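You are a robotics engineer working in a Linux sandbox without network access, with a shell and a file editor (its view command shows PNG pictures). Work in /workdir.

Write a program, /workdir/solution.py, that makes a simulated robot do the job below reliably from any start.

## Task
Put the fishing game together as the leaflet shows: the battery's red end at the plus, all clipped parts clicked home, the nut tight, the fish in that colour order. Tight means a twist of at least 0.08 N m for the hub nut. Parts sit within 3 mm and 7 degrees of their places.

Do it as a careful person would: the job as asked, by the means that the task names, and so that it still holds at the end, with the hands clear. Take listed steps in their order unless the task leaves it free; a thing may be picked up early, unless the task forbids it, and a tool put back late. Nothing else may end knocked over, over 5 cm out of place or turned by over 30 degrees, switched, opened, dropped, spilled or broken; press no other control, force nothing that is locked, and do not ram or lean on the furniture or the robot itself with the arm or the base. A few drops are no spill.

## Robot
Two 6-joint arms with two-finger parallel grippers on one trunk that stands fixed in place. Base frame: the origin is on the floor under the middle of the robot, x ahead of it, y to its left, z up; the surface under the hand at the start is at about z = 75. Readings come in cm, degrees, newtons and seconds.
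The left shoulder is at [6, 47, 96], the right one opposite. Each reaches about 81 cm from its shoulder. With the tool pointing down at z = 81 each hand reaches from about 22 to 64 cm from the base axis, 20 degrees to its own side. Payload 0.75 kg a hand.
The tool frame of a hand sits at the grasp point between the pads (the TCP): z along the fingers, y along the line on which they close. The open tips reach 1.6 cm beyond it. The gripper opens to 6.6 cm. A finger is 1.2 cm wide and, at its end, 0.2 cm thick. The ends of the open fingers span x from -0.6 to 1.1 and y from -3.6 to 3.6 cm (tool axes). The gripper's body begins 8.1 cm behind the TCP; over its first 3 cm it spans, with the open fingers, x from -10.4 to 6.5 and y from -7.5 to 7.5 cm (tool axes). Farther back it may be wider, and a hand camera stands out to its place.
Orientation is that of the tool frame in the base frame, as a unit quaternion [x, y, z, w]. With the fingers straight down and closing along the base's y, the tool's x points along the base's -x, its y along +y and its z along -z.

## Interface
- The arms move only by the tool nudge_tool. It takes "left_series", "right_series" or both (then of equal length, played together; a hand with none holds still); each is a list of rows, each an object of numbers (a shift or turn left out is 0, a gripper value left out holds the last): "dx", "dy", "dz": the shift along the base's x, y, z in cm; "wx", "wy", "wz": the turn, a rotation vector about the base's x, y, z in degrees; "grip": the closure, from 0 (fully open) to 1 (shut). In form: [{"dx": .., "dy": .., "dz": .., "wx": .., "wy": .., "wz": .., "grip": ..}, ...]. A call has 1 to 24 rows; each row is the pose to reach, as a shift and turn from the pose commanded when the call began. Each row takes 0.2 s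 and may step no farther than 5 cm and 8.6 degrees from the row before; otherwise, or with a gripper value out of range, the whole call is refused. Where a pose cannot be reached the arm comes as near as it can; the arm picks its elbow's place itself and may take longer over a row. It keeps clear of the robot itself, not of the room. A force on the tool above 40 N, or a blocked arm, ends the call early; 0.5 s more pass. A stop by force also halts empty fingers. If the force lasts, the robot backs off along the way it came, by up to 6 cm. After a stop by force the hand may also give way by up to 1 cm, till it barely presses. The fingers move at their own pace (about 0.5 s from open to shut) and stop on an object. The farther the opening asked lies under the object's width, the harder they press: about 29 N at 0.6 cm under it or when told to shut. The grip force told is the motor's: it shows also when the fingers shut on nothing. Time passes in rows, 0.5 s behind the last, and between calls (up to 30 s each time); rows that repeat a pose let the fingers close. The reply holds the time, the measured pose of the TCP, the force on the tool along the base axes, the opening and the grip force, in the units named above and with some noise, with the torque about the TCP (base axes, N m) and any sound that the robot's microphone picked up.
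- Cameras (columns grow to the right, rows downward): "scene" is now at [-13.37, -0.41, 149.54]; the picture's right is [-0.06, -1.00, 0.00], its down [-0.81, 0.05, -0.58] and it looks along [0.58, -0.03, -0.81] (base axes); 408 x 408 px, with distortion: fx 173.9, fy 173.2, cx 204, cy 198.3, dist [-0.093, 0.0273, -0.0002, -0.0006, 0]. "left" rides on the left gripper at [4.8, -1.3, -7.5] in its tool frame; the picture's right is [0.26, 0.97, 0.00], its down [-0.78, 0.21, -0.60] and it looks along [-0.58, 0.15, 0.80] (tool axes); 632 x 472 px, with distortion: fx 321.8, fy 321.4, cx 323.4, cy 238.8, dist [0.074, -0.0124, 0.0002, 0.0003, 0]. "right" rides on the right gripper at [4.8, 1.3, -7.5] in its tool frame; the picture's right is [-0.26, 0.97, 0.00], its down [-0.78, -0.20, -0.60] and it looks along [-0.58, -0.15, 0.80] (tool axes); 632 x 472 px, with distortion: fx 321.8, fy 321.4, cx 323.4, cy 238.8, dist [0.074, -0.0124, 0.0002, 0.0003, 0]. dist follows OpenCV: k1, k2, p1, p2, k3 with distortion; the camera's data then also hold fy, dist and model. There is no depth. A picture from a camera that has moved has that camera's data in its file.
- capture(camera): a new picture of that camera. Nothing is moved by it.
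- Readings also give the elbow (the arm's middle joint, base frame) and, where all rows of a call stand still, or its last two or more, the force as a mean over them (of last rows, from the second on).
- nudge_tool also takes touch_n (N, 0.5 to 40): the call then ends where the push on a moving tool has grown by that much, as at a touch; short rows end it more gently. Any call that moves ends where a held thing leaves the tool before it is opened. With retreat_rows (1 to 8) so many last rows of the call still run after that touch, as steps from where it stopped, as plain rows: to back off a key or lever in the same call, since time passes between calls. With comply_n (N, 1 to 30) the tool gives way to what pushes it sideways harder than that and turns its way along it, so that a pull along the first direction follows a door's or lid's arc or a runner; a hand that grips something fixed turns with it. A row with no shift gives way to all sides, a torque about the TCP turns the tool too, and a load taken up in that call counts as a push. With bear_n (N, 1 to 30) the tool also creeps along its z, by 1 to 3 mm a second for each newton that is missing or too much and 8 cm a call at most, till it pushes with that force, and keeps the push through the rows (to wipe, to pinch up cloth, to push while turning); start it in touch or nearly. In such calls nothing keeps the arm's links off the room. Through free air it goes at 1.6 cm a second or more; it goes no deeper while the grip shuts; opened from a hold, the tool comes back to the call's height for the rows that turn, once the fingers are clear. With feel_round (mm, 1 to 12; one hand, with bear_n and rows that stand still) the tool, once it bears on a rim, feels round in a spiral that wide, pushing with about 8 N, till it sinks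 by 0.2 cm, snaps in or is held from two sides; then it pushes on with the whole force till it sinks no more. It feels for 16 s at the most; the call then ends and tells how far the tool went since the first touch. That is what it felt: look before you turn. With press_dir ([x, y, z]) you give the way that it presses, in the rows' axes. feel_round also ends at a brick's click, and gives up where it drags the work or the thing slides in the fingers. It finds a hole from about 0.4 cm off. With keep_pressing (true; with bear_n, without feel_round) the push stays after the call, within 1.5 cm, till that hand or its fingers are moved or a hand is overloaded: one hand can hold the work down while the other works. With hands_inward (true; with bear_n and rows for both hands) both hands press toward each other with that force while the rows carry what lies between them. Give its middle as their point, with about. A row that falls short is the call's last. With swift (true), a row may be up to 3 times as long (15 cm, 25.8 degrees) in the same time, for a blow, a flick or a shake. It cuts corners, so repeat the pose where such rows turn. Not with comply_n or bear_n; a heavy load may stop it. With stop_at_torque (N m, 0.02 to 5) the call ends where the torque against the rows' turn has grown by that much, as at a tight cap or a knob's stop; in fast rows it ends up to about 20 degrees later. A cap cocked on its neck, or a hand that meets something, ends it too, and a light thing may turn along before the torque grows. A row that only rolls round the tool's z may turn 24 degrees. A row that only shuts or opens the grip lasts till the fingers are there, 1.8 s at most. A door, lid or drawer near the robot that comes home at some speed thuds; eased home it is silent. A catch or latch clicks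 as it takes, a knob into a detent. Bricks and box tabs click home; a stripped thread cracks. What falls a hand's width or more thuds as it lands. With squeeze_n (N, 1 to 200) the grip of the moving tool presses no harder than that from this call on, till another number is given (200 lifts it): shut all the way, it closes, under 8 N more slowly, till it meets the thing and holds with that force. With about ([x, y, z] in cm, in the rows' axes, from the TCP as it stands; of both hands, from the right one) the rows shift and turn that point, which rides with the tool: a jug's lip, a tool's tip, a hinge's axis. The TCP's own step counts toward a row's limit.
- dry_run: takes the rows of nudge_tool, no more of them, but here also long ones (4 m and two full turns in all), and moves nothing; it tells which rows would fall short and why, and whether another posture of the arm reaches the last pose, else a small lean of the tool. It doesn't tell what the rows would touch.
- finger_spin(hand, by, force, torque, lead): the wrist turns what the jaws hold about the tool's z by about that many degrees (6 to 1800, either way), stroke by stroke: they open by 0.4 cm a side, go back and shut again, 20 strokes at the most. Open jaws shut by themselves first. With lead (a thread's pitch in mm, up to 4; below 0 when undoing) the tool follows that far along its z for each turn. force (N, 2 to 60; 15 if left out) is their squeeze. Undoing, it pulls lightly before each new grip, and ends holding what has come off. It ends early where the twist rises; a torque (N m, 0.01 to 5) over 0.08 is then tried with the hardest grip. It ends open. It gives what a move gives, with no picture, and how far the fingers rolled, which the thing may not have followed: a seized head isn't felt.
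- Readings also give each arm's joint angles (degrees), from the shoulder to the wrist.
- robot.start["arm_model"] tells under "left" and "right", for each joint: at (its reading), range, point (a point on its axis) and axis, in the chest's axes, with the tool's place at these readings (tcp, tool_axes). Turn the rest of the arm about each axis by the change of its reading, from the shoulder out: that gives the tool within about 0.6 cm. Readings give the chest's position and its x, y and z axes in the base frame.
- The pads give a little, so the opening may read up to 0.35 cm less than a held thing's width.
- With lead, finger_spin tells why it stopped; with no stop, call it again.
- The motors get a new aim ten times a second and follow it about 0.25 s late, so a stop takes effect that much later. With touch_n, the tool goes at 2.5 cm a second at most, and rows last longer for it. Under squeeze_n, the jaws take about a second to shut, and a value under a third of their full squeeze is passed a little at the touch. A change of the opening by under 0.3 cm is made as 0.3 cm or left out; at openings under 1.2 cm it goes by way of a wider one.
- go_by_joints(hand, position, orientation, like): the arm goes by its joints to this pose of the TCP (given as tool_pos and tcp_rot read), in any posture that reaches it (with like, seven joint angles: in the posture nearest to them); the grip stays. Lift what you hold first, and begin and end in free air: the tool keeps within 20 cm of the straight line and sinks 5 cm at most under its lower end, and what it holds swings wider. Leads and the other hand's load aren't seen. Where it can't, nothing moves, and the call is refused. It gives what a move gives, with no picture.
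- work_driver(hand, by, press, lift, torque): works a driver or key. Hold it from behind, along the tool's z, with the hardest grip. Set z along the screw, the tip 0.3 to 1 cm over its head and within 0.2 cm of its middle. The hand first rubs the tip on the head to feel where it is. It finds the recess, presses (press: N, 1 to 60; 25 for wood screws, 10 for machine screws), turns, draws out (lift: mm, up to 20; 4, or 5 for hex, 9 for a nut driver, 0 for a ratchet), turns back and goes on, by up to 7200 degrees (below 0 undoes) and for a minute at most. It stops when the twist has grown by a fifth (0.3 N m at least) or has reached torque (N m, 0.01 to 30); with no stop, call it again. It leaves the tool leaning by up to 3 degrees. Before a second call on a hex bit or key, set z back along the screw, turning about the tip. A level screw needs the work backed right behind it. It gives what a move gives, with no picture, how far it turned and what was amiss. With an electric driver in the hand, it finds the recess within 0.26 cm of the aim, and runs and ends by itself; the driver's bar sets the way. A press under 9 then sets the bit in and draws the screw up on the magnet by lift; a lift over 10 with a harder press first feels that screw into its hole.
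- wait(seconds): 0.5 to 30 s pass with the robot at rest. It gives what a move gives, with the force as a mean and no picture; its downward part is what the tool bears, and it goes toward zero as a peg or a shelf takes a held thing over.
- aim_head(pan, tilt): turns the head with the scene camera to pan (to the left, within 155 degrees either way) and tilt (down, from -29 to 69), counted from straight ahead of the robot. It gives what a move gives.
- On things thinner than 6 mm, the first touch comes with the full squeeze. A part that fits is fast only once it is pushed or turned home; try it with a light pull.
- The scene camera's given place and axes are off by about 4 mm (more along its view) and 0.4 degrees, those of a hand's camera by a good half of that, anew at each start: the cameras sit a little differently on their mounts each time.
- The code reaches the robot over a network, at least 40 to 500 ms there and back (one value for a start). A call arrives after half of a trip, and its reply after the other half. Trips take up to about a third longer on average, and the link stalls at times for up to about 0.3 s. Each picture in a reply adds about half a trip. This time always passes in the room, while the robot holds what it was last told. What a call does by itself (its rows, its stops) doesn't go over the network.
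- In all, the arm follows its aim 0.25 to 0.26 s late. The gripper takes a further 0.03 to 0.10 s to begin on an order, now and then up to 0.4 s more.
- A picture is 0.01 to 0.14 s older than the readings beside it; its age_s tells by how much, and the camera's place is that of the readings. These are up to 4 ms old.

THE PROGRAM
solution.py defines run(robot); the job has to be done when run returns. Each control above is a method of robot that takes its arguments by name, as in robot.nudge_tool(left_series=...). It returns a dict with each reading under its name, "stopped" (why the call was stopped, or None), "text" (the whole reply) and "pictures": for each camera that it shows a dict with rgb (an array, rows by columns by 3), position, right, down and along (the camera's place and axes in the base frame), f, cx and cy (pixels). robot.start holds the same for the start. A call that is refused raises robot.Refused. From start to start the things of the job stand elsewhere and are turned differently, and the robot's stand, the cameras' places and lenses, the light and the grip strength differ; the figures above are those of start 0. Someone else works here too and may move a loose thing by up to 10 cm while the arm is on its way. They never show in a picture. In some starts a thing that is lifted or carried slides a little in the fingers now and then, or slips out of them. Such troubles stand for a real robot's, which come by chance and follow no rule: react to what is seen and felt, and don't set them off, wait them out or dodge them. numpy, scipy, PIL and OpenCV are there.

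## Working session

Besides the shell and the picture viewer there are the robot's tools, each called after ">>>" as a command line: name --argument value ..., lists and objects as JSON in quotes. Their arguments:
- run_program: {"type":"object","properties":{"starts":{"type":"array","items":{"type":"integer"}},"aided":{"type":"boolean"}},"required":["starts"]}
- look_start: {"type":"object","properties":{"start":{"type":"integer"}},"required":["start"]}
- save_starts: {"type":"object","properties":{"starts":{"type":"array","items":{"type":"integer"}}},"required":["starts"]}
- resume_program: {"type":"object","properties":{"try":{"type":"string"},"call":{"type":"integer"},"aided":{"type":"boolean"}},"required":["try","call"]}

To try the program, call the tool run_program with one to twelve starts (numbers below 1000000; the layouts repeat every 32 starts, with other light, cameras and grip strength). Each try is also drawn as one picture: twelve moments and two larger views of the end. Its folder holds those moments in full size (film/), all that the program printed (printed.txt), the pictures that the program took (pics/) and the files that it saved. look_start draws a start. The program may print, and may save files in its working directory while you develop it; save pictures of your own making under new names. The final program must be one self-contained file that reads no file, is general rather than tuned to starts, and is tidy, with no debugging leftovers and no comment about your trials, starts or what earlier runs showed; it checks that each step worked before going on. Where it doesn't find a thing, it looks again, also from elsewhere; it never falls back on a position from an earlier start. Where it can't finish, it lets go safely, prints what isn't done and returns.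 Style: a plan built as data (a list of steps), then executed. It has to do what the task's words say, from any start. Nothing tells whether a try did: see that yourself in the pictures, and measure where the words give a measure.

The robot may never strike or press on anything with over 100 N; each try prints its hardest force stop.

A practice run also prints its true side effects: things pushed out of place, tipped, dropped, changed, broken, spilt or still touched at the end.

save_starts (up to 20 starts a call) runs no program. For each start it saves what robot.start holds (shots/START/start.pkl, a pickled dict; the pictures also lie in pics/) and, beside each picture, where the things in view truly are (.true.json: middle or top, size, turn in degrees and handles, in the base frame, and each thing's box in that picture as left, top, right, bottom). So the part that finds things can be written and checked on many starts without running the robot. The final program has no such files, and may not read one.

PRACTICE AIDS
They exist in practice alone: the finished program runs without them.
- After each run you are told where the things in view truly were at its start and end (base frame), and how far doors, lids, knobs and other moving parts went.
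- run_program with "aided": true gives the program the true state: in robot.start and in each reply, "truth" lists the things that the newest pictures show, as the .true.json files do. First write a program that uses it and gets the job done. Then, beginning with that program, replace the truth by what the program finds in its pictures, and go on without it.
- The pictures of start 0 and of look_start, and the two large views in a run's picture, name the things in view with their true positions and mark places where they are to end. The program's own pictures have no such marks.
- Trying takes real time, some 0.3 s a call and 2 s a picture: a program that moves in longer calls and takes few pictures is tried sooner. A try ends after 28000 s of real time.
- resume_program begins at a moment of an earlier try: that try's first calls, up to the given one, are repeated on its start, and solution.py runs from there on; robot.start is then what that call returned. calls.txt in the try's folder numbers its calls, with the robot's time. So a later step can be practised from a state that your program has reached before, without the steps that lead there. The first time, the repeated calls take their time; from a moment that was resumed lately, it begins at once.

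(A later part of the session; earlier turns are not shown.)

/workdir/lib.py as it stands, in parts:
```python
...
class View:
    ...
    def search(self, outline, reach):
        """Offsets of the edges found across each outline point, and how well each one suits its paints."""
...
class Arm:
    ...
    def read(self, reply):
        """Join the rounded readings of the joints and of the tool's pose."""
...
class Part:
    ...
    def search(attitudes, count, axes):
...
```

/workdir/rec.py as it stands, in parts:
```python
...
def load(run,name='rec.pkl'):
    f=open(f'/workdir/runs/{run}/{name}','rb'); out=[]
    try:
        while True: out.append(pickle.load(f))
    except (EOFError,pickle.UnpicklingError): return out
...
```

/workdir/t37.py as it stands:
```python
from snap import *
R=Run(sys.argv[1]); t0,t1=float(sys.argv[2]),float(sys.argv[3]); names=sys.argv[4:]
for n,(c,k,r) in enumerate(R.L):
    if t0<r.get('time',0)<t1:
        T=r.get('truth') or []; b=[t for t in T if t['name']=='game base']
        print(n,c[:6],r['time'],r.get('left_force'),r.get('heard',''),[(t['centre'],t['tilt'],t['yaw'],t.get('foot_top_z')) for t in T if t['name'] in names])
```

```bash
cd /workdir && python3 t37.py 035_start72 400 800 "hub nut" | awk 'NR%1==0' | cut -c1-170 | head -230
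```

```text
220 nudge_ 401.5 [9.7, -7.5, -3.4]  [([36.6, 21.2, 77.1], 0, 27.0, [76.4, 77.8])]
221 nudge_ 404.7 [6.3, -4.8, -4.1]  [([36.6, 21.2, 77.1], 0, 27.0, [76.4, 77.8])]
223 nudge_ 406.1 [1.2, -0.7, 3.7]  [([36.6, 21.2, 77.1], 0, 27.0, [76.4, 77.8])]
224 nudge_ 408.7 [-0.9, 0.6, 2.7]  [([36.6, 21.2, 77.1], 0, 27.0, [76.4, 77.8])]
225 nudge_ 410.0 [1.0, -2.3, 0.7]  [([36.6, 21.1, 77.1], 0, 27.0, [76.4, 77.8])]
226 nudge_ 410.8 [0.6, -0.7, -0.5]  [([36.6, 21.1, 77.1], 0, 27.0, [76.4, 77.8])]
227 nudge_ 411.9 [-0.5, 0.0, -5.1]  [([36.6, 21.1, 79.6], 0, 27.0, [78.9, 80.3])]
228 nudge_ 417.4 [-11.1, 7.4, -0.2]  [([47.3, 11.6, 84.7], 0, 175.0, [84.0, 85.4])]
229 nudge_ 420.8 [2.3, -1.2, 2.8]  [([51.2, 8.8, 85.0], 1, -106.0, [84.3, 85.7])]
231 nudge_ 422.0 [-0.5, 1.1, 2.9]  [([51.3, 8.7, 84.6], 1, -106.0, [83.9, 85.3])]
232 nudge_ 423.2 [3.1, -2.0, 2.4]  [([51.3, 8.8, 83.8], 1, -106.0, [83.1, 84.6])]
233 nudge_ 424.1 [-8.4, 5.9, 0.3]  [([51.2, 8.9, 83.5], 1, -106.0, [82.8, 84.2])]
234 nudge_ 425.4 [-1.6, 2.2, 2.3]  [([51.3, 8.9, 82.9], 1, -106.0, [82.1, 83.6])]
235 nudge_ 426.5 [10.5, -8.7, 11.4]  [([51.3, 8.8, 82.7], 0, -106.0, [82.0, 83.4])]
236 nudge_ 427.3 [11.2, -8.4, 3.1]  [([51.3, 8.8, 82.7], 0, -106.0, [82.0, 83.4])]
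237 nudge_ 428.1 [2.7, -2.1, -0.6]  [([51.3, 8.8, 82.7], 0, -106.0, [82.0, 83.4])]
238 nudge_ 429.1 [5.1, -4.2, -0.1]  [([51.3, 8.8, 82.7], 0, -106.0, [82.0, 83.4])]
239 nudge_ 430.5 [-12.2, 10.3, -0.9]  [([51.3, 8.8, 82.7], 0, -106.0, [82.0, 83.4])]
241 nudge_ 432.4 [5.0, -3.3, 1.2]  [([51.3, 8.8, 82.7], 0, -106.0, [82.0, 83.4])]
242 nudge_ 434.6 [-8.3, 6.4, -2.6]  [([51.3, 8.8, 82.7], 0, -106.0, [82.0, 83.4])]
243 wait 435.7 [10.2, -9.1, 1.2]  [([51.3, 8.8, 82.7], 0, -106.0, [82.0, 83.4])]
244 wait 436.7 [10.7, -8.6, 1.2]  [([51.3, 8.8, 82.7], 0, -106.0, [82.0, 83.4])]
245 nudge_ 439.1 [0.6, 0.8, 1.6]  [([51.3, 8.8, 82.7], 0, -106.0, [82.0, 83.4])]
246 nudge_ 439.9 [-15.1, 11.6, 0.5]  [([51.3, 8.8, 82.7], 0, -106.0, [82.0, 83.4])]
247 nudge_ 440.9 [11.9, -10.1, -3.8]  [([51.3, 8.8, 82.7], 0, -106.0, [82.0, 83.4])]
248 nudge_ 441.8 [-5.1, 1.8, 0.1]  [([51.3, 8.8, 82.7], 0, -105.0, [82.0, 83.4])]
249 nudge_ 442.6 [-5.5, 4.5, 0.2]  [([51.2, 8.9, 82.8], 0, -105.0, [82.1, 83.6])]
250 nudge_ 452.8 [13.3, -10.6, -2.9]  [([51.3, 8.8, 82.7], 0, 111.0, [82.0, 83.4])]
251 nudge_ 458.4 [-13.4, 10.2, -4.7]  [([51.1, 8.8, 83.1], 2, -34.0, [82.3, 83.8])]
252 nudge_ 459.5 [-8.3, 6.2, -4.2]  [([51.1, 8.8, 82.9], 1, -45.0, [82.2, 83.6])]
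253 wait 460.6 [-5.2, 4.4, -3.1]  [([51.1, 8.8, 82.9], 1, -45.0, [82.2, 83.6])]
254 wait 461.6 [-5.4, 4.2, -3.7]  [([51.1, 8.8, 82.9], 1, -45.0, [82.1, 83.6])]
255 nudge_ 462.9 [-0.4, 0.6, -0.8]  [([51.3, 8.8, 82.6], 0, -45.0, [81.9, 83.3])]
256 nudge_ 463.7 [-0.9, 0.3, -0.5]  [([51.3, 8.8, 82.6], 0, -45.0, [81.9, 83.3])]
257 nudge_ 469.1 [-2.0, 2.0, 1.6]  [([51.3, 8.8, 82.6], 0, -45.0, [81.9, 83.3])]
258 nudge_ 474.7 [-7.9, 5.8, -0.1]  [([51.3, 8.8, 82.6], 0, -45.0, [81.9, 83.3])]
259 nudge_ 475.9 [-14.8, 11.4, 0.0]  [([51.3, 8.8, 82.6], 0, -45.0, [81.9, 83.3])]
260 nudge_ 476.9 [-11.1, 9.3, 0.2]  [([51.3, 8.8, 82.6], 0, -45.0, [81.9, 83.3])]
261 nudge_ 478.3 [11.4, -8.6, 1.6]  [([51.3, 8.8, 82.6], 0, -45.0, [81.9, 83.3])]
262 nudge_ 479.1 [15.1, -12.8, 0.8]  [([51.3, 8.8, 82.6], 0, -45.0, [81.9, 83.3])]
263 nudge_ 487.4 [19.8, -15.3, -2.4]  [([51.2, 8.8, 82.6], 0, 170.0, [81.9, 83.3])]
264 nudge_ 492.8 [-13.6, 9.9, -4.8]  [([51.1, 8.9, 82.9], 2, 25.0, [82.2, 83.7])]
265 nudge_ 493.8 [2.2, -2.2, -2.8]  [([51.1, 8.8, 83.0], 2, 13.0, [82.3, 83.8])]
266 wait 494.8 [10.4, -8.0, -1.1]  [([51.1, 8.8, 82.8], 1, 13.0, [82.1, 83.6])]
267 wait 495.9 [9.5, -7.3, -2.2]  [([51.1, 8.8, 82.8], 1, 13.0, [82.1, 83.5])]
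268 nudge_ 496.7 [11.2, -9.2, -1.0]  [([51.3, 8.8, 82.5], 0, 13.0, [81.8, 83.2])]
269 nudge_ 497.5 [4.2, -3.3, -1.3]  [([51.3, 8.8, 82.5], 0, 13.0, [81.8, 83.2])]
270 nudge_ 502.9 [8.7, -7.2, -0.8]  [([51.3, 8.8, 82.5], 0, 13.0, [81.8, 83.2])]
271 nudge_ 508.4 [5.2, -4.0, 1.8]  [([51.3, 8.8, 82.5], 0, 13.0, [81.8, 83.2])]
272 nudge_ 509.6 [-7.5, 6.2, 0.3]  [([51.3, 8.8, 82.5], 0, 13.0, [81.8, 83.2])]
273 nudge_ 510.8 [1.7, -2.1, 3.2]  [([51.3, 8.8, 82.5], 0, 13.0, [81.8, 83.2])]
274 nudge_ 511.8 [6.1, -5.7, 1.4]  [([51.3, 8.8, 82.5], 0, 13.0, [81.8, 83.2])]
275 nudge_ 513.1 [-9.9, 8.9, -4.3]  [([51.2, 8.8, 82.8], 0, 13.0, [82.1, 83.5])]
276 nudge_ 513.9 [-15.1, 11.9, -5.0]  [([51.2, 8.8, 82.8], 0, 13.0, [82.1, 83.5])]
277 nudge_ 523.4 [15.0, -10.9, -2.9]  [([51.2, 8.8, 82.7], 1, -132.0, [82.0, 83.4])]
278 nudge_ 528.7 [-7.9, 6.8, -3.5]  [([51.1, 8.7, 83.2], 2, 83.0, [82.5, 84.0])]
279 nudge_ 529.7 [-14.3, 12.0, -4.1]  [([51.1, 8.8, 83.3], 2, 71.0, [82.6, 84.1])]
280 wait 530.8 [-10.5, 9.2, -3.7]  [([51.1, 8.8, 83.4], 2, 71.0, [82.6, 84.1])]
281 wait 531.9 [-1.7, 2.0, -2.5]  [([51.2, 8.7, 83.3], 2, 70.0, [82.6, 84.1])]
282 nudge_ 532.7 [14.0, -12.1, -1.4]  [([51.3, 8.7, 83.1], 2, 70.0, [82.3, 83.9])]
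283 nudge_ 533.5 [13.5, -12.3, -0.6]  [([51.3, 8.7, 83.1], 2, 70.0, [82.3, 83.9])]
284 nudge_ 538.8 [-4.4, 4.5, -1.9]  [([51.3, 8.7, 83.1], 2, 70.0, [82.3, 83.9])]
285 nudge_ 544.2 [3.1, -3.0, -0.9]  [([51.3, 8.7, 83.1], 2, 70.0, [82.3, 83.9])]
286 nudge_ 545.4 [-2.6, 2.2, -1.6]  [([51.3, 8.7, 83.1], 2, 70.0, [82.3, 83.9])]
287 nudge_ 546.2 [0.0, 1.0, 1.4]  [([51.3, 8.7, 83.1], 2, 70.0, [82.3, 83.9])]
288 nudge_ 547.5 [1.2, -0.4, 0.0]  [([51.3, 8.7, 83.1], 2, 70.0, [82.3, 83.9])]
289 nudge_ 548.3 [1.5, -1.2, 0.9]  [([51.3, 8.7, 83.1], 2, 70.0, [82.3, 83.9])]
290 nudge_ 556.1 [4.7, -2.9, 5.7]  [([51.3, 8.9, 83.1], 2, -77.0, [82.3, 83.8])]
291 nudge_ 561.4 [9.7, -7.4, 7.3]  [([51.3, 8.9, 83.0], 2, 137.0, [82.2, 83.8])]
292 nudge_ 562.4 [-12.4, 10.5, 1.0]  [([51.3, 8.9, 83.0], 2, 125.0, [82.2, 83.8])]
293 wait 563.5 [-13.1, 11.1, 1.4]  [([51.3, 8.9, 83.0], 2, 125.0, [82.2, 83.8])]
294 wait 564.5 [-11.1, 10.3, 1.6]  [([51.3, 8.9, 83.0], 2, 125.0, [82.2, 83.8])]
295 nudge_ 565.8 [16.5, -13.5, -1.4]  [([51.3, 8.9, 83.0], 2, 125.0, [82.2, 83.8])]
296 nudge_ 566.6 [15.2, -12.9, -1.3]  [([51.3, 8.9, 83.0], 2, 125.0, [82.2, 83.8])]
297 nudge_ 572.0 [-1.9, 1.8, -0.1]  [([51.3, 8.9, 83.0], 2, 125.0, [82.2, 83.8])]
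298 nudge_ 577.5 [2.3, -3.1, 0.5]  [([51.3, 8.9, 83.0], 2, 125.0, [82.2, 83.8])]
299 nudge_ 578.7 [11.2, -8.7, -0.2]  [([51.3, 8.9, 83.0], 2, 125.0, [82.2, 83.8])]
300 nudge_ 579.9 [17.1, -12.5, -0.1]  [([51.3, 8.8, 83.0], 2, 125.0, [82.2, 83.8])]
301 nudge_ 580.7 [16.3, -13.1, -0.1]  [([51.3, 8.8, 83.0], 2, 125.0, [82.2, 83.8])]
302 nudge_ 590.1 [-0.8, 0.7, -3.6]  [([51.2, 9.0, 83.3], 2, -20.0, [82.6, 84.1])]
303 nudge_ 595.5 [14.1, -10.2, -2.1]  [([51.2, 8.9, 83.0], 2, -165.0, [82.2, 83.8])]
304 nudge_ 596.5 [1.9, -1.2, -3.9]  [([51.2, 8.9, 83.2], 2, -177.0, [82.5, 84.0])]
305 wait 597.6 [7.7, -6.2, -2.2]  [([51.2, 8.8, 83.2], 2, -177.0, [82.5, 84.0])]
306 wait 598.6 [7.5, -6.1, -2.9]  [([51.2, 8.8, 83.2], 2, -177.0, [82.4, 84.0])]
307 nudge_ 599.9 [17.0, -13.6, -2.1]  [([51.3, 8.8, 82.9], 2, -177.0, [82.2, 83.7])]
308 nudge_ 600.7 [16.5, -13.4, -1.7]  [([51.3, 8.8, 82.9], 2, -177.0, [82.2, 83.7])]
309 nudge_ 606.1 [7.7, -6.5, 1.3]  [([51.3, 8.8, 82.9], 2, -177.0, [82.2, 83.7])]
310 nudge_ 611.5 [7.4, -5.5, -0.9]  [([51.3, 8.8, 82.9], 2, -177.0, [82.2, 83.7])]
311 nudge_ 612.7 [-12.2, 9.4, -1.6]  [([51.3, 8.8, 82.9], 2, -177.0, [82.2, 83.7])]
312 nudge_ 613.9 [5.3, -4.8, 2.2]  [([51.3, 8.8, 82.9], 2, -177.0, [82.2, 83.7])]
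313 nudge_ 614.6 [-1.2, 1.0, 1.0]  [([51.3, 8.8, 82.9], 2, -177.0, [82.2, 83.7])]
314 nudge_ 615.9 [15.2, -11.6, 2.6]  [([51.3, 8.8, 82.9], 2, -177.0, [82.2, 83.7])]
315 nudge_ 616.7 [14.0, -10.9, 2.1]  [([51.3, 8.8, 82.9], 2, -177.0, [82.2, 83.7])]
316 nudge_ 624.9 [-11.7, 10.3, 1.0]  [([51.2, 8.9, 82.9], 2, 39.0, [82.1, 83.7])]
317 nudge_ 630.3 [5.8, -4.2, 6.0]  [([51.3, 8.9, 82.8], 2, -105.0, [82.1, 83.6])]
318 nudge_ 631.3 [-10.8, 9.0, 2.2]  [([51.3, 8.9, 82.8], 2, -117.0, [82.1, 83.6])]
319 wait 632.4 [-9.8, 8.7, 2.3]  [([51.3, 8.9, 82.8], 2, -117.0, [82.1, 83.6])]
320 wait 633.4 [-9.1, 8.5, 2.3]  [([51.3, 8.9, 82.8], 2, -117.0, [82.1, 83.6])]
321 nudge_ 634.2 [15.8, -13.1, -2.4]  [([51.3, 8.9, 82.8], 2, -117.0, [82.1, 83.6])]
322 nudge_ 635.0 [17.1, -14.1, -1.6]  [([51.3, 8.9, 82.8], 2, -117.0, [82.1, 83.6])]
323 nudge_ 640.4 [16.6, -12.5, -1.2]  [([51.3, 8.9, 82.8], 2, -117.0, [82.1, 83.6])]
324 nudge_ 645.8 [-7.5, 4.6, -2.5]  [([51.3, 8.9, 82.8], 2, -117.0, [82.1, 83.6])]
325 nudge_ 646.9 [-2.7, 1.9, -1.2]  [([51.3, 8.9, 82.8], 2, -117.0, [82.1, 83.6])]
326 nudge_ 648.9 [-6.7, 6.5, 1.8]  [([51.3, 8.9, 82.8], 2, -117.0, [82.1, 83.6])]
327 nudge_ 649.9 [-1.2, 0.7, -4.1]  [([51.3, 8.9, 82.8], 2, -117.0, [82.1, 83.6])]
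328 nudge_ 651.0 [3.2, -3.4, -3.1]  [([51.3, 8.9, 82.8], 2, -117.0, [82.1, 83.6])]
329 nudge_ 652.5 [4.4, -3.0, 3.8]  [([51.3, 8.9, 82.8], 2, -117.0, [82.1, 83.6])]
330 nudge_ 653.2 [-8.4, 6.7, 0.1]  [([51.3, 8.9, 82.8], 2, -117.0, [82.1, 83.6])]
331 nudge_ 662.2 [6.2, -4.0, 5.3]  [([51.3, 8.7, 82.8], 2, 99.0, [82.0, 83.6])]
332 nudge_ 665.3 [10.2, -7.8, 7.4]  [([51.3, 8.7, 82.8], 2, 33.0, [82.0, 83.5])]
333 wait 666.4 [10.8, -8.7, 7.6]  [([51.3, 8.7, 82.8], 2, 33.0, [82.0, 83.5])]
334 wait 667.5 [10.4, -8.1, 7.8]  [([51.3, 8.7, 82.8], 2, 33.0, [82.0, 83.5])]
335 nudge_ 668.8 [0.2, -1.4, 1.1]  [([51.3, 8.7, 82.8], 2, 33.0, [82.0, 83.5])]
336 nudge_ 669.5 [0.4, -0.6, 1.1]  [([51.3, 8.7, 82.8], 2, 33.0, [82.0, 83.5])]
337 nudge_ 670.7 [-2.3, 1.8, 2.2]  [([51.3, 8.7, 82.8], 2, 33.0, [82.0, 83.5])]
338 nudge_ 671.5 [-15.2, 12.7, -0.7]  [([51.3, 8.7, 82.8], 2, 33.0, [82.0, 83.5])]
339 nudge_ 672.8 [5.0, -2.9, 3.3]  [([51.3, 8.7, 82.8], 2, 33.0, [82.0, 83.5])]
340 nudge_ 673.6 [8.4, -6.4, 3.5]  [([51.3, 8.7, 82.8], 2, 33.0, [82.0, 83.5])]
341 nudge_ 676.8 [-4.7, 5.2, -4.3]  [([51.2, 9.0, 82.8], 2, -9.0, [82.1, 83.6])]
342 wait 677.8 [-5.3, 4.4, -3.5]  [([51.2, 9.0, 82.8], 2, -9.0, [82.1, 83.6])]
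343 wait 678.9 [-4.8, 4.1, -4.7]  [([51.2, 9.0, 82.9], 2, -9.0, [82.1, 83.6])]
344 nudge_ 680.2 [13.6, -10.8, -0.7]  [([51.3, 9.0, 82.8], 2, -9.0, [82.0, 83.5])]
345 nudge_ 681.0 [11.7, -11.1, -1.1]  [([51.3, 9.0, 82.8], 2, -9.0, [82.0, 83.5])]
346 nudge_ 681.9 [0.9, -1.2, 1.0]  [([51.3, 9.0, 82.8], 2, -9.0, [82.0, 83.5])]
347 nudge_ 683.2 [-16.0, 13.5, 0.5]  [([51.3, 8.9, 82.8], 2, -9.0, [82.1, 83.6])]
348 nudge_ 684.0 [-15.7, 12.8, 0.3]  [([51.3, 8.9, 82.8], 2, -9.0, [82.1, 83.6])]
349 nudge_ 686.7 [-14.8, 12.3, -0.7]  [([51.3, 8.8, 82.8], 2, -51.0, [82.0, 83.5])]
350 wait 687.8 [-15.2, 11.7, 0.2]  [([51.3, 8.8, 82.8], 2, -51.0, [82.0, 83.5])]
351 wait 688.9 [-13.4, 11.6, 0.1]  [([51.3, 8.7, 82.8], 2, -51.0, [82.0, 83.5])]
352 nudge_ 690.2 [-8.7, 7.0, -1.9]  [([51.3, 8.7, 82.8], 2, -51.0, [82.0, 83.5])]
353 nudge_ 691.0 [-7.8, 7.2, -1.9]  [([51.3, 8.7, 82.8], 2, -51.0, [82.0, 83.5])]
354 nudge_ 696.4 [-4.4, 3.5, -3.7]  [([51.3, 8.7, 82.8], 2, -51.0, [82.0, 83.5])]
355 nudge_ 701.7 [9.6, -8.3, 0.7]  [([51.3, 8.7, 82.8], 2, -51.0, [82.0, 83.5])]
356 nudge_ 702.7 [-5.7, 5.1, -0.7]  [([51.3, 8.7, 82.8], 2, -51.0, [82.0, 83.5])]
357 nudge_ 704.5 [2.0, -0.6, 1.5]  [([51.3, 8.7, 82.8], 2, -51.0, [82.0, 83.5])]
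358 nudge_ 705.5 [4.1, -3.4, -4.2]  [([51.3, 8.7, 82.8], 2, -51.0, [82.0, 83.5])]
359 nudge_ 706.5 [0.1, 0.0, -4.9]  [([51.3, 8.7, 82.8], 2, -51.0, [82.0, 83.5])]
360 nudge_ 707.3 [-4.1, 3.4, -1.2]  [([51.3, 8.7, 82.8], 2, -51.0, [82.0, 83.5])]
361 nudge_ 708.1 [-4.0, 4.0, -1.1]  [([51.3, 8.7, 82.8], 2, -51.0, [82.0, 83.5])]
362 nudge_ 709.1 [-11.8, 9.4, -1.0]  [([51.3, 8.7, 82.8], 2, -51.0, [82.0, 83.5])]
363 go_by_ 709.9 [-12.6, 10.6, -1.2]  [([51.3, 8.7, 82.8], 2, -51.0, [82.0, 83.5])]
364 nudge_ 711.2 [5.1, -4.3, 2.1]  [([51.3, 8.7, 82.8], 2, -51.0, [82.0, 83.5])]
365 nudge_ 712.1 [-6.1, 4.5, 1.0]  [([51.3, 8.7, 82.8], 2, -51.0, [82.0, 83.5])]
366 nudge_ 712.9 [17.4, -14.1, -1.6]  [([51.3, 8.7, 82.8], 2, -51.0, [82.0, 83.5])]
367 nudge_ 714.0 [-10.6, 10.4, -0.3]  [([51.3, 8.8, 82.8], 2, -50.0, [82.0, 83.5])]
368 nudge_ 714.8 [-15.9, 13.0, -0.6]  [([51.3, 8.8, 82.8], 2, -50.0, [82.0, 83.6])]
369 nudge_ 718.0 [-0.7, 0.9, 0.5]  [([51.2, 8.9, 82.8], 2, -92.0, [82.0, 83.5])]
370 wait 719.0 [-11.3, 9.3, -1.4]  [([51.2, 9.0, 82.9], 2, -92.0, [82.1, 83.6])]
371 wait 720.1 [-10.6, 9.1, -1.7]  [([51.2, 9.0, 82.9], 2, -92.0, [82.1, 83.7])]
372 nudge_ 721.0 [10.4, -8.2, -0.7]  [([51.3, 9.0, 82.8], 2, -92.0, [82.0, 83.5])]
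373 nudge_ 721.8 [4.1, -3.1, -1.0]  [([51.3, 9.0, 82.8], 2, -92.0, [82.0, 83.5])]
374 nudge_ 722.6 [7.9, -5.7, 0.8]  [([51.3, 9.0, 82.8], 2, -92.0, [82.0, 83.5])]
375 nudge_ 723.6 [8.2, -6.3, -3.4]  [([51.3, 9.0, 82.8], 2, -92.0, [82.0, 83.5])]
376 nudge_ 724.9 [-3.4, 2.8, -0.6]  [([51.3, 9.0, 82.8], 2, -92.0, [82.0, 83.5])]
377 nudge_ 725.6 [-4.2, 3.5, 0.4]  [([51.3, 9.0, 82.8], 2, -92.0, [82.0, 83.5])]
378 nudge_ 726.6 [14.4, -12.5, -1.3]  [([51.3, 9.0, 82.8], 2, -92.0, [82.0, 83.5])]
379 go_by_ 727.4 [-0.1, 0.3, -1.2]  [([51.3, 9.0, 82.8], 2, -92.0, [82.0, 83.5])]
380 nudge_ 728.4 [-6.4, 6.7, -2.7]  [([51.3, 9.0, 82.8], 2, -92.0, [82.0, 83.5])]
381 nudge_ 729.7 [-1.9, 2.4, -0.6]  [([51.3, 9.0, 82.8], 2, -92.0, [82.0, 83.5])]
382 nudge_ 730.5 [-1.1, 1.6, 1.3]  [([51.3, 9.0, 82.8], 2, -92.0, [82.0, 83.5])]
383 nudge_ 731.5 [13.6, -11.4, -0.2]  [([51.3, 9.0, 82.8], 2, -92.0, [82.0, 83.5])]
384 go_by_ 732.3 [8.5, -6.2, -1.0]  [([51.3, 9.0, 82.8], 2, -92.0, [82.0, 83.5])]
385 nudge_ 737.9 [-6.2, 5.0, -1.7]  [([51.3, 8.8, 82.8], 2, -93.0, [82.0, 83.5])]
386 nudge_ 741.1 [1.2, -0.6, 0.5]  [([51.2, 8.8, 82.8], 2, -98.0, [82.0, 83.5])]
387 wait 742.1 [1.7, -0.7, 1.7]  [([51.2, 8.8, 82.8], 2, -98.0, [82.0, 83.5])]
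388 wait 743.2 [1.2, -0.7, 0.4]  [([51.2, 8.8, 82.8], 2, -98.0, [82.0, 83.5])]
389 nudge_ 744.1 [12.4, -10.2, -1.1]  [([51.3, 8.8, 82.7], 2, -98.0, [82.0, 83.5])]
390 nudge_ 744.9 [16.1, -13.4, -1.7]  [([51.3, 8.8, 82.7], 2, -98.0, [82.0, 83.5])]
391 nudge_ 746.1 [9.2, -7.2, -2.6]  [([51.3, 8.8, 82.7], 2, -98.0, [82.0, 83.5])]
392 nudge_ 747.4 [3.6, -3.6, -0.3]  [([51.3, 8.8, 82.7], 2, -98.0, [82.0, 83.5])]
393 nudge_ 748.1 [4.5, -3.5, 0.5]  [([51.3, 8.8, 82.7], 2, -98.0, [82.0, 83.5])]
394 nudge_ 751.8 [2.9, -2.1, -0.4]  [([51.3, 8.8, 82.7], 2, -121.0, [82.0, 83.5])]
395 go_by_ 752.6 [-8.0, 8.5, 0.0]  [([51.3, 8.9, 82.9], 2, -121.0, [82.1, 83.7])]
396 wait 753.7 [12.8, -10.8, 0.2]  [([51.3, 8.9, 82.7], 2, -121.0, [82.0, 83.5])]
397 wait 754.7 [12.4, -9.6, 1.5]  [([51.3, 8.9, 82.7], 2, -121.0, [82.0, 83.5])]
398 nudge_ 755.7 [10.2, -9.1, 0.5]  [([51.3, 8.9, 82.7], 2, -121.0, [82.0, 83.5])]
399 nudge_ 757.1 [-16.2, 13.4, 0.5]  [([51.3, 8.9, 82.8], 2, -121.0, [82.0, 83.6])]
400 nudge_ 758.5 [4.8, -5.1, 0.4]  [([51.3, 8.6, 82.7], 2, -121.0, [82.0, 83.5])]
401 wait 759.6 [5.1, -3.9, 0.3]  [([51.3, 8.6, 82.7], 2, -121.0, [82.0, 83.5])]
402 wait 760.6 [4.5, -3.4, 0.2]  [([51.3, 8.6, 82.7], 2, -121.0, [82.0, 83.5])]
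403 nudge_ 761.9 [16.8, -13.9, -1.5]  [([51.3, 8.8, 82.1], 0, -120.0, [81.4, 82.8])]
404 nudge_ 762.7 [16.8, -14.0, -1.8]  [([51.3, 8.8, 82.1], 0, -120.0, [81.4, 82.8])]
405 nudge_ 764.1 [-14.9, 12.2, -1.8]  [([51.3, 8.8, 82.1], 0, -120.0, [81.4, 82.8])]
407 nudge_ 766.6 [19.0, -10.8, 1.4]  [([51.3, 8.8, 82.1], 0, -120.0, [81.4, 82.8])]
409 nudge_ 768.4 [-8.0, 7.3, -2.7]  [([51.3, 8.8, 82.1], 0, -120.0, [81.4, 82.8])]
411 nudge_ 771.7 [-10.2, 14.2, -2.3]  [([51.3, 8.8, 82.1], 0, -120.0, [81.4, 82.8])]
413 nudge_ 776.8 [5.1, -1.7, 5.2]  [([51.3, 8.8, 82.1], 0, -120.0, [81.4, 82.8])]
414 nudge_ 780.5 [4.3, -1.3, 3.7]  [([51.3, 8.8, 82.1], 0, -120.0, [81.4, 82.8])]
416 nudge_ 781.7 [3.9, -1.7, 3.3]  [([51.3, 8.8, 82.1], 0, -120.0, [81.4, 82.8])]
417 nudge_ 784.1 [4.3, -1.9, 3.9]  [([51.3, 8.8, 82.1], 0, -120.0, [81.4, 82.8])]
418 nudge_ 784.9 [3.7, -2.1, 2.8]  [([51.3, 8.8, 82.1], 0, -120.0, [81.4, 82.8])]
419 nudge_ 785.7 [3.3, -2.0, 3.5]  [([51.3, 8.8, 82.1], 0, -120.0, [81.4, 82.8])]
420 nudge_ 786.8 [3.5, -2.1, 3.4]  [([51.3, 8.8, 82.1], 0, -120.0, [81.4, 82.8])]
421 nudge_ 792.4 [2.1, -1.1, 2.0]  [([51.3, 8.8, 82.1], 0, -120.0, [81.4, 82.8])]
422 nudge_ 796.4 [2.0, -1.4, 1.7]  [([51.3, 8.8, 82.1], 0, -120.0, [81.4, 82.8])]
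424 nudge_ 797.6 [1.6, 0.1, 2.4]  [([51.3, 8.8, 82.1], 0, -120.0, [81.4, 82.8])]
425 nudge_ 798.6 [2.9, -0.4, 1.3]  [([51.3, 8.8, 82.1], 0, -120.0, [81.4, 82.8])]
426 nudge_ 799.4 [2.3, -0.8, 2.3]  [([51.3, 8.8, 82.1], 0, -120.0, [81.4, 82.8])]
```

```bash
cd /workdir && grep -n "=====\|turned\|stroke\|friction\|MISSED" runs/035_start72/log.txt | cut -c1-220 | head -80
```

```text
10:===== battery 0 193.8 184.9
17:===== motor 0 198.3 224.0
31:===== cog 0 301.8 231.8
38:===== housing 0 306.9 332.8
46:===== turntable 0 364.6 337.7
58:===== nut 0 369.4 395.6
66:===== nut 0 369.4 430.5
67:  stroke left 300 tilt 0
68:[0.1, 0.1] friction 0.1034387973096661
69:  grip [ 0.04 -0.07  0.21] 2.53 13.9[0.13, 0.14]  turned 300 [ 0.16 -0.01  0.08] 2.53 twist 0.03 0 [-5.4, 4.2, -3.7] 461.6 
70:  grip [-0.03 -0.03  0.55] 2.5 15.5[0.14, 0.15]  turned 600 [0.14 0.01 0.2 ] 2.5 twist 0.04 0 [9.5, -7.3, -2.2] 495.9 
71:  grip [ 0.06 -0.08  0.07] 2.5 15.9[0.13, 0.13]  turned 900 [ 0.21  0.1  -0.57] 2.5 twist 0.02 0 [-1.7, 2.0, -2.5] 531.9 
72:  grip [ 0.05 -0.06 -0.26] 2.5 13.1[0.13, 0.09]  turned 1200 [ 0.16 -0.05 -0.03] 2.46 twist 0.01 0 [-11.1, 10.3, 1.6] 564.5 
73:  grip [ 0.01 -0.07 -0.11] 2.46 14.3[0.13, 0.12]  turned 1500 [ 0.15 -0.02 -0.38] 2.46 twist 0.02 0 [7.5, -6.1, -2.9] 598.6 
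74:  grip [-0.01 -0.01 -0.27] 2.46 16.0[0.15, 0.15]  turned 1800 [ 0.03 -0.04 -0.05] 2.46 twist 0.04 0 [-9.1, 8.5, 2.3] 633.4 
75:  grip [-0.03  0.03 -0.07] 2.46 15.9[0.12, 0.09]  turned 2010 [-0.08  0.03  0.11] 2.46 twist 0.0 0 [10.4, -8.1, 7.8] 667.5 
76:  grip [-0.11  0.07 -0.28] 2.46 16.4[0.13, 0.1]  turned 2052 [ 0.01 -0.21 -0.36] 2.46 twist 0.01 0 [-4.8, 4.1, -4.7] 678.9 
77:  grip [ 0.1  -0.03 -0.04] 2.46 15.8[0.13, 0.18]  turned 2094 [0.05 0.08 0.03] 2.46 twist 0.05 0 [-13.4, 11.6, 0.1] 688.9 
78:  grip [-0.02 -0.1   0.14] 3.07 15.8 MISSED
79:  grip [-0.03  0.02 -0.47] 2.5 15.7[0.11, 0.12]  turned 2136 [ 0.05 -0.11 -0.34] 2.5 twist 0.01 0 [-10.6, 9.1, -1.7] 720.1 
80:  grip [-0.   -0.28  0.18] 3.04 13.4 MISSED
81:  grip [ 0.09 -0.04  0.03] 3.04 15.0 MISSED
82:  grip [ 0.18  0.13 -0.34] 2.72 14.8[0.17, 0.15]  turned 2178 [-0.43 -0.3   0.04] 2.75 twist 0.05 0 [1.2, -0.7, 0.4] 743.2 
84:[0.01, 0.06]  turned 2220 [-0.04 -0.06  0.01] 2.46 twist -0.07 1 [12.4, -9.6, 1.5] 754.7 
85:  grip [ 0.05 -0.1  -0.21] 2.46 19.8[0.34, 0.33]  turned 2244 [ 0.29 -0.08 -0.08] 2.4 twist 0.23 2 [4.5, -3.4, 0.2] 760.6 
88:===== red fish 0 369.4 771.7
97:===== yellow fish 0 806.7 776.8
111:===== white fish 0 835.9 860.4
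127:===== red fish 0 896.8 925.8
143:===== yellow fish 0 971.9 1004.7
157:===== white fish 0 1041.5 1066.5
172:===== red fish 0 1102.4 1125.5
186:===== yellow fish 0 1159.4 1183.2
195:===== white fish 0 1212.5 1187.6
205:===== rod 0 1237.1 1187.6
212:===== rod 0 1263.7 1187.6
```

```bash
cd /workdir && cat snap.py | head -60; cat nutlog.py; ls runs | tail -40
```

```text
"""offline access to what a dev run recorded"""
from tools import *
import rec
lib.LOG=sys.stdout; lib.DEBUG=lambda *a:''
class Run:
    def __init__(s,name):
        s.name=name; s.L=rec.load(name); s.S=rec.load(name,'snap.pkl')
    def of(s,tag): return [x for x in s.S if x['tag']==tag]
    def views(s,x):
        out=[]
        for n,where,tint,mask in x['views']:
            _,k,r=s.L[n]; v=View(rec.unpack(r)['pictures'][k['camera']],where,tint); v.open=cv2.imdecode(mask,0); v.n=n; out.append(v)
        return out
    def parts(s,P):
        out=[]
        for name,where,placed,clicked,score in P:
            p=Part(KINDS[name],where,score); p.placed,p.clicked=placed,clicked; out.append(p)
        return out
    def truth(s,x):
        T={}
        for n in [v[0] for v in x.get('views',[])] or [x['n']]:
            for t in s.L[n][2].get('truth') or []:
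                if t['name'] in TRUE: T[t['name'],tuple(np.round(t['centre']))]=(TRUE[t['name']],np.array(t['centre'])-x['o'],t['tilt'])
        return list(T.values())
    def job(s,x):
        class R:
            start=rec.unpack(s.L[0][2]); Refused=Trouble
            go_by_joints=staticmethod(lambda **k:s.L[0][2])
        j=Job(R,[KINDS[p[0]] for p in x['parts']]); j.parts=s.parts(x['parts'])
        for a,(e,stand,q) in zip(j.arms,x['arms']): a.stand=stand; a.set_errors(e); a.angles=q
        return j
FIXED=[(BOARD,np.eye(4)),(BASE,np.eye(4)),(FITTINGS,np.eye(4))]
import rec,sys,numpy as np
from scipy.spatial.transform import Rotation as R
L=rec.load(sys.argv[1]); prev=None; out=[]
for i,(n,k,r) in enumerate(L):
    for h in('left','right'):
        rows=k.get(h+'_series')
        if not rows: continue
        T=[t for t in r.get('truth') or [] if t['name']=='hub nut']; M=R.from_quat(r[h+'_tcp_rot']).as_matrix(); yaw=np.degrees(np.arctan2(M[1,1],M[0,1]))
        if T and T[0]['centre'][2]>81.5 and 28>r[h+'_grasp_force']>5 and abs(rows[-1].get('wz',0))>5 and prev and r[h+'_width']<2.7 and r[h+'_width']>2.3:
            w=lambda a:(a+180)%360-180
            tq=np.array(r[h+'_torque']); out.append(f"{i} {r['time']} cmd {rows[-1]['wz']:.0f} hand {w(yaw-prev[0]):.0f} nut {w(T[0]['yaw']-prev[1]):.0f} z {T[0]['centre'][2]} tz {tq@M[:,2]:.2f} Tz {tq[2]:.2f} J5 {r[h+'_joint angles'][6]} f {r[h+'_grasp_force']} {(r['stopped'] or '')[:30]} {r.get('heard','')}")
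        if T: prev=yaw,T[0]['yaw']
print('\n'.join(out[-int(sys.argv[2]):]))
029_start10
030_start10
031_start0
031_start16
031_start2
031_start5
032_start0
032_start16
032_start18
032_start20
032_start5
032_start8
033_start1
033_start10
033_start3
033_start32
033_start37
033_start4
033_start50
033_start7
034_start11
034_start12
034_start13
034_start14
034_start15
034_start17
034_start19
034_start21
034_start6
034_start9
035_start66
035_start69
035_start72
035_start77
035_start78
035_start80
035_start82
035_start83
035_start84
035_start85
```

```bash
cd /workdir && cat > t46.py <<'EOF'
"""t46.py PREFIX.. : lift of the nut over its thread height during the tightening, stroke by stroke"""
import rec,sys,glob,os,re,numpy as np
for pre in sys.argv[1:]:
  for d in sorted(glob.glob(f'runs/{pre}*')):
    name=os.path.basename(d); txt=open(d+'/log.txt').read()
    m=re.search(r'stroke (\w+) (\d+) tilt (\d+)',txt)
    ends=[(int(a),float(b)) for a,b in re.findall(r'turned (-?\d+) .*\] (\d+\.\d+) ',txt)]
    if not m or not ends: print(name,'-'); continue
    t0=float(re.findall(r'===== nut \d+ (\S+) (\S+)',txt)[-1][m.group(1)=='left'])
    L=rec.load(name); out=[]; last=0; rest=[]
    for turned,t1 in ends:
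        zs=[(t['centre'][2],t['tilt'],r[m.group(1)+'_grasp_force']) for c,k,r in L if t0<r.get('time',0)<=t1 for t in r.get('truth') or [] if t['name']=='hub nut']
        if zs: out.append(max(z for z,_,_ in zs)-max(82.7-last/3600,82.1)); rest.append(max([tl for z,tl,f in zs if f<1] or [0]))
        t0=t1; last=turned
    print(name,m.groups(),' '.join(f'{o:.1f}{"*" if r>=1 else ""}' for o,r in zip(out,rest)))
EOF
python3 t46.py 033 034 035
```

```text
033_start1 ('left', '312', '0') 0.0 -0.0 -0.0 -0.0 0.0 0.0 0.0 -0.0 -0.0 -0.0 -0.0 0.0
033_start10 ('right', '312', '0') 3.8* 0.1 -0.0 -0.0 0.0 0.0 0.1 -0.0 -0.0 -0.0 -0.0 0.0
033_start3 ('right', '114', '35') 0.0 0.0 -0.0 -0.0 0.0 -0.0 -0.0 0.0 0.1 -0.0 0.0 0.0 -0.0 0.0 0.0 -0.0 0.0 0.0 -0.0 -0.0 -0.0 -0.0 0.0 0.0 0.0 0.1 0.1 0.0
033_start32 ('right', '312', '0') 0.1 -0.0 -0.0 -0.0 0.0 0.0 0.0 -0.0 -0.0 0.1 -0.0 0.0
033_start37 ('left', '312', '0') 0.0 -0.0 -0.0 -0.0 0.0 0.0 0.0 -0.0 -0.0 -0.0 -0.0 -0.0
033_start4 ('left', '126', '25') 0.0 0.0 -0.0 0.0 0.0 -0.0 0.0 0.0 -0.0 0.0 0.0 -0.0 0.0 0.1 0.2 0.0 -0.0 -0.0 -0.0 -0.0 0.0 0.0 0.0 0.0
033_start50 ('left', '312', '0') 0.0 -0.0 -0.0 -0.0 0.0 0.0 0.0 -0.0 -0.0 -0.0 -0.0 0.0
033_start7 ('left', '120', '25') 0.0 0.0 -0.0 -0.0 0.0 -0.0 0.0 0.0 -0.0 0.0 0.0 -0.0 0.0 0.0 0.0 -0.0 0.0 0.0 -0.0 -0.0 -0.0 -0.0 -0.0
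034_start11 ('right', '312', '0') 0.0 0.1 -0.0 -0.0 0.0 0.0 0.0 -0.0 -0.0 -0.0 0.1 0.0
034_start12 ('right', '312', '0') 2.7* -0.0 -0.0 -0.0 0.0 0.0 0.0 -0.0 -0.0 -0.0 -0.0 0.0 0.0 0.0
034_start13 ('left', '318', '0') 0.0 -0.0 -0.0 -0.0 -0.0 0.0 0.0 -0.0 -0.0 -0.0 -0.0 0.0 0.0
034_start14 ('left', '162', '15') 0.0 0.0 -0.0 0.0 -0.0 0.1 -0.0 0.0 -0.0 0.0 0.0 -0.0 0.0 -0.0 -0.0 -0.0 -0.0 0.0 0.0 0.1
034_start15 ('right', '312', '0') 2.0* -0.0 -0.0 -0.0 0.0 0.0 0.1 -0.0 -0.0 -0.0 -0.0 0.0
034_start17 ('left', '168', '15') 0.2 0.0 -0.0 0.1 0.1 0.0 -0.0 0.0 -0.0 0.0 0.2 0.0 -0.0 0.1 -0.0 -0.0 0.0
034_start19 ('left', '168', '15') 0.1 0.0 -0.0 0.0 -0.0 0.0 -0.0 0.0 0.4 0.0 -0.0 0.0 -0.0 -0.0 0.1 -0.0 0.0 0.0 0.0 0.0 0.0 0.0 0.0 0.0 0.0 0.0 0.0 0.0 0.0 0.0 0.0
034_start21 ('left', '300', '0') 0.1 0.4 0.5 0.5* 0.5 0.1 -0.5 -0.5 -0.5 -0.5
034_start6 ('left', '318', '0') 0.0 -0.0 -0.0 0.1 -0.0 0.1 0.0 0.0 -0.0 -0.0 -0.0 -0.0 -0.0
034_start9 ('left', '162', '15') 0.0 0.0 -0.0 0.0 -0.0 0.0 -0.0 0.1 -0.0 0.0 0.0 -0.0 0.0 -0.0 -0.0 -0.0 -0.0 0.0
035_start66 ('right', '114', '35') 2.6* 0.0 -0.0 -0.0 0.0 -0.0 -0.0 0.0 -0.0 -0.0 0.0 0.0 -0.0 0.0 0.0 -0.0 0.0 0.0 -0.0 -0.0 -0.0 0.1 0.0
035_start69 ('left', '312', '0') 0.0 -0.0 -0.0 -0.0 0.0 0.0 0.0 -0.0 -0.0 -0.0 -0.0 0.0 0.0 0.0 0.0
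035_start72 ('left', '300', '0') 0.4 0.4 0.9 0.6* 0.9* 0.6* 0.6* 0.8* 0.7* 0.8* 0.7* 0.8* 0.7*
035_start77 ('left', '318', '0') 0.1 -0.0 -0.0 -0.0 0.1 0.0 0.0 0.2 -0.0 -0.0 -0.0 0.0 0.2
035_start78 ('left', '162', '15') 0.0 0.0 -0.0 0.0 -0.0 0.0 -0.0 0.0 -0.0 0.0 0.0 -0.0 0.0 -0.0 -0.0 -0.0 -0.0 0.0
035_start80 ('left', '162', '15') 0.0 0.0 -0.0 0.0 -0.0 0.0 -0.0 0.0 -0.0 0.0 0.0 -0.0 0.0 -0.0 -0.0 -0.0 0.1 0.0 0.0
035_start82 ('left', '312', '0') 0.0 -0.0 -0.0 -0.0 0.0 0.0 0.0 -0.0 -0.0 -0.0 -0.0 0.0
035_start83 ('left', '300', '0') 0.3 0.4 0.3 0.3 0.2 0.4 0.5 -0.0 -0.0 -0.0 -0.0 0.0
035_start84 ('left', '312', '0') 0.0 -0.0 -0.0 0.1 0.0 0.0 0.0 0.1 0.1 -0.0 -0.0 0.0
035_start85 ('left', '168', '15') 0.0 0.0 -0.0 0.0 -0.0 0.0 -0.0 0.0 -0.0 0.0 -0.0 0.0 -0.0 -0.0 -0.0 -0.0 0.0
```

```bash
cd /workdir && grep -n "def strain" -A22 src/e_parts.py && cat > t47.py <<'EOF'
import rec,sys,glob,os,re,numpy as np
for pre in sys.argv[1:]:
  for d in sorted(glob.glob(f'runs/{pre}*')):
    name=os.path.basename(d); txt=open(d+'/log.txt').read()
    m=re.search(r'stroke (\w+) (\d+) tilt (\d+)',txt)
    ends=[(int(a),float(b)) for a,b in re.findall(r'turned (-?\d+) .*\] (\d+\.\d+) ',txt)]
    if not m or not ends: print(name,'-'); continue
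    L=rec.load(name); h=m.group(1)
    J=np.array([r[h+'_joint angles'] for c,k,r in L if ends[0][1]<r.get('time',0)<=ends[-1][1] and h+'_joint angles' in r])
    g=np.array([[float(x) for x in s.split()] for s in re.findall(r'grip \[([^\]]*)\]',txt)]); e=np.array([[float(x) for x in s.split()] for s in re.findall(r'turned -?\d+ \[([^\]]*)\]',txt)])
    print(name,m.groups(),'elbow',J[:,3].min(),J[:,3].max(),'grip z',g[:,2].min(),g[:,2].max(),'end z',e[:,2].min(),e[:,2].max(),'xy',np.hypot(*e[:,:2].T).max().round(2), round(ends[-1][1]-ends[0][1]))
EOF
python3 t47.py 033 034 035
```

```text
122:def strain(arm, tools):
123-    """How awkward these tool poses are for the arm; infinite where it can't take them and rise from them."""
124-    low, high = arm.angles_for(tools), arm.angles_for(shifted(tools, 4 * Z))
125-    slack = np.minimum(low - JOINT_RANGE[:, 0], JOINT_RANGE[:, 1] - low)
126-    cost = (np.clip(1 - slack / (np.array([20, 10, 14, 70, 20, 40]) * DEG), 0, None) ** 2).sum(-1) * 2
127-    return np.where(in_range(low) & in_range(high), cost, np.inf)
128-
129-
130-def holds(arms, kind, grips, where, terrain, play, least=TIP_ROOM):
131-    """For each arm and grip: the cost of holding a part at this pose, and the tool pose that costs least."""
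132-    tools = kind.plain(where) @ kind.turns[:, None] @ grips.tools
133-    tilt, sway = angle_between(tools[..., :3, 2], -Z), abs(tools[..., 2, 1])
134-    costs = np.full((len(arms), *tilt.shape), np.inf)
135-    chosen = (tilt < 75 * DEG) & (sway < .7)
136-    for cost, arm in zip(costs, arms):
137-        cost[chosen] = strain(arm, tools[chosen])
138-    costs += (tilt / (30 * DEG)) ** 2 + (sway / .4) ** 2 + grips.costs
139-    for width in np.unique(grips.widths):
140-        chosen = np.isfinite(costs).any(0) & (grips.widths == width)
141-        bare, fair, ample = (terrain.hand_room(tools[chosen], opened(width, play), extra) for extra in (-1, 0, 1))
142-        costs[:, chosen] += np.where(bare < least, np.inf, (ample < TIP_ROOM) * 1.5 + (fair < TIP_ROOM) * 6)
143-    best = costs.argmin(1)
144-    return costs.min(1).ravel(), tools[best, np.arange(best.shape[1])].reshape(-1, 4, 4)
033_start1 ('left', '312', '0') elbow 81.6 86.2 grip z -0.05 0.24 end z 0.01 0.27 xy 0.15 304
033_start10 ('right', '312', '0') elbow 56.5 60.1 grip z -0.09 0.27 end z -0.07 0.35 xy 0.2 298
033_start3 ('right', '114', '35') elbow 33.3 69.2 grip z -0.35 0.21 end z -0.3 0.2 xy 0.23 467
033_start32 ('right', '312', '0') elbow 44.0 50.3 grip z -0.42 0.33 end z -0.2 0.37 xy 0.22 333
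033_start37 ('left', '312', '0') elbow 55.5 58.5 grip z -0.05 0.35 end z -0.02 0.44 xy 0.35 286
033_start4 ('left', '126', '25') elbow 32.2 64.8 grip z -0.48 0.28 end z -0.41 0.27 xy 0.16 472
033_start50 ('left', '312', '0') elbow 82.2 84.4 grip z -0.09 0.23 end z -0.1 0.33 xy 0.5 283
033_start7 ('left', '120', '25') elbow 31.5 61.4 grip z -0.63 0.22 end z -0.59 0.24 xy 0.18 360
034_start11 ('right', '312', '0') elbow 44.0 52.8 grip z -0.14 0.58 end z -0.07 0.61 xy 0.19 286
034_start12 ('right', '312', '0') elbow 40.7 50.7 grip z -0.16 0.28 end z -0.05 0.39 xy 0.44 310
034_start13 ('left', '318', '0') elbow 81.2 84.0 grip z -0.08 0.26 end z -0.09 0.35 xy 0.41 285
034_start14 ('left', '162', '15') elbow 32.7 62.7 grip z -0.39 0.4 end z -0.34 0.46 xy 0.18 349
034_start15 ('right', '312', '0') elbow 60.7 64.4 grip z -0.05 0.34 end z -0.03 0.33 xy 0.15 270
034_start17 ('left', '168', '15') elbow 35.0 64.9 grip z -0.27 0.38 end z -0.22 0.3 xy 0.22 367
034_start19 ('left', '168', '15') elbow 35.6 65.1 grip z -0.26 0.47 end z -0.23 0.39 xy 0.25 528
034_start21 ('left', '300', '0') elbow 29.3 35.9 grip z -0.98 0.48 end z -0.61 0.45 xy 0.42 316
034_start6 ('left', '318', '0') elbow 55.9 59.5 grip z -0.05 0.31 end z 0.01 0.32 xy 0.59 280
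034_start9 ('left', '162', '15') elbow 33.2 63.2 grip z -0.25 0.37 end z -0.23 0.38 xy 0.14 339
035_start66 ('right', '114', '35') elbow 34.8 68.1 grip z -0.18 0.42 end z -0.16 0.42 xy 0.36 366
035_start69 ('left', '312', '0') elbow 55.9 60.4 grip z -0.2 0.46 end z -0.24 0.53 xy 0.9 299
035_start72 ('left', '300', '0') elbow 29.9 37.5 grip z -0.47 0.55 end z -0.57 0.2 xy 0.52 299
035_start77 ('left', '318', '0') elbow 81.0 83.3 grip z -0.04 0.38 end z -0.17 0.45 xy 0.48 262
035_start78 ('left', '162', '15') elbow 33.2 62.1 grip z -0.15 0.3 end z -0.11 0.33 xy 0.11 396
035_start80 ('left', '162', '15') elbow 32.9 64.3 grip z -0.37 0.58 end z -0.36 0.53 xy 0.11 384
035_start82 ('left', '312', '0') elbow 82.3 85.4 grip z -0.08 0.3 end z -0.08 0.4 xy 0.11 322
035_start83 ('left', '300', '0') elbow 31.9 35.6 grip z -0.57 0.36 end z -0.53 0.31 xy 0.22 267
035_start84 ('left', '312', '0') elbow 72.2 76.6 grip z -0.09 0.45 end z -0.04 0.38 xy 0.3 279
035_start85 ('left', '168', '15') elbow 36.1 64.4 grip z -0.26 0.21 end z -0.19 0.28 xy 0.23 341
```

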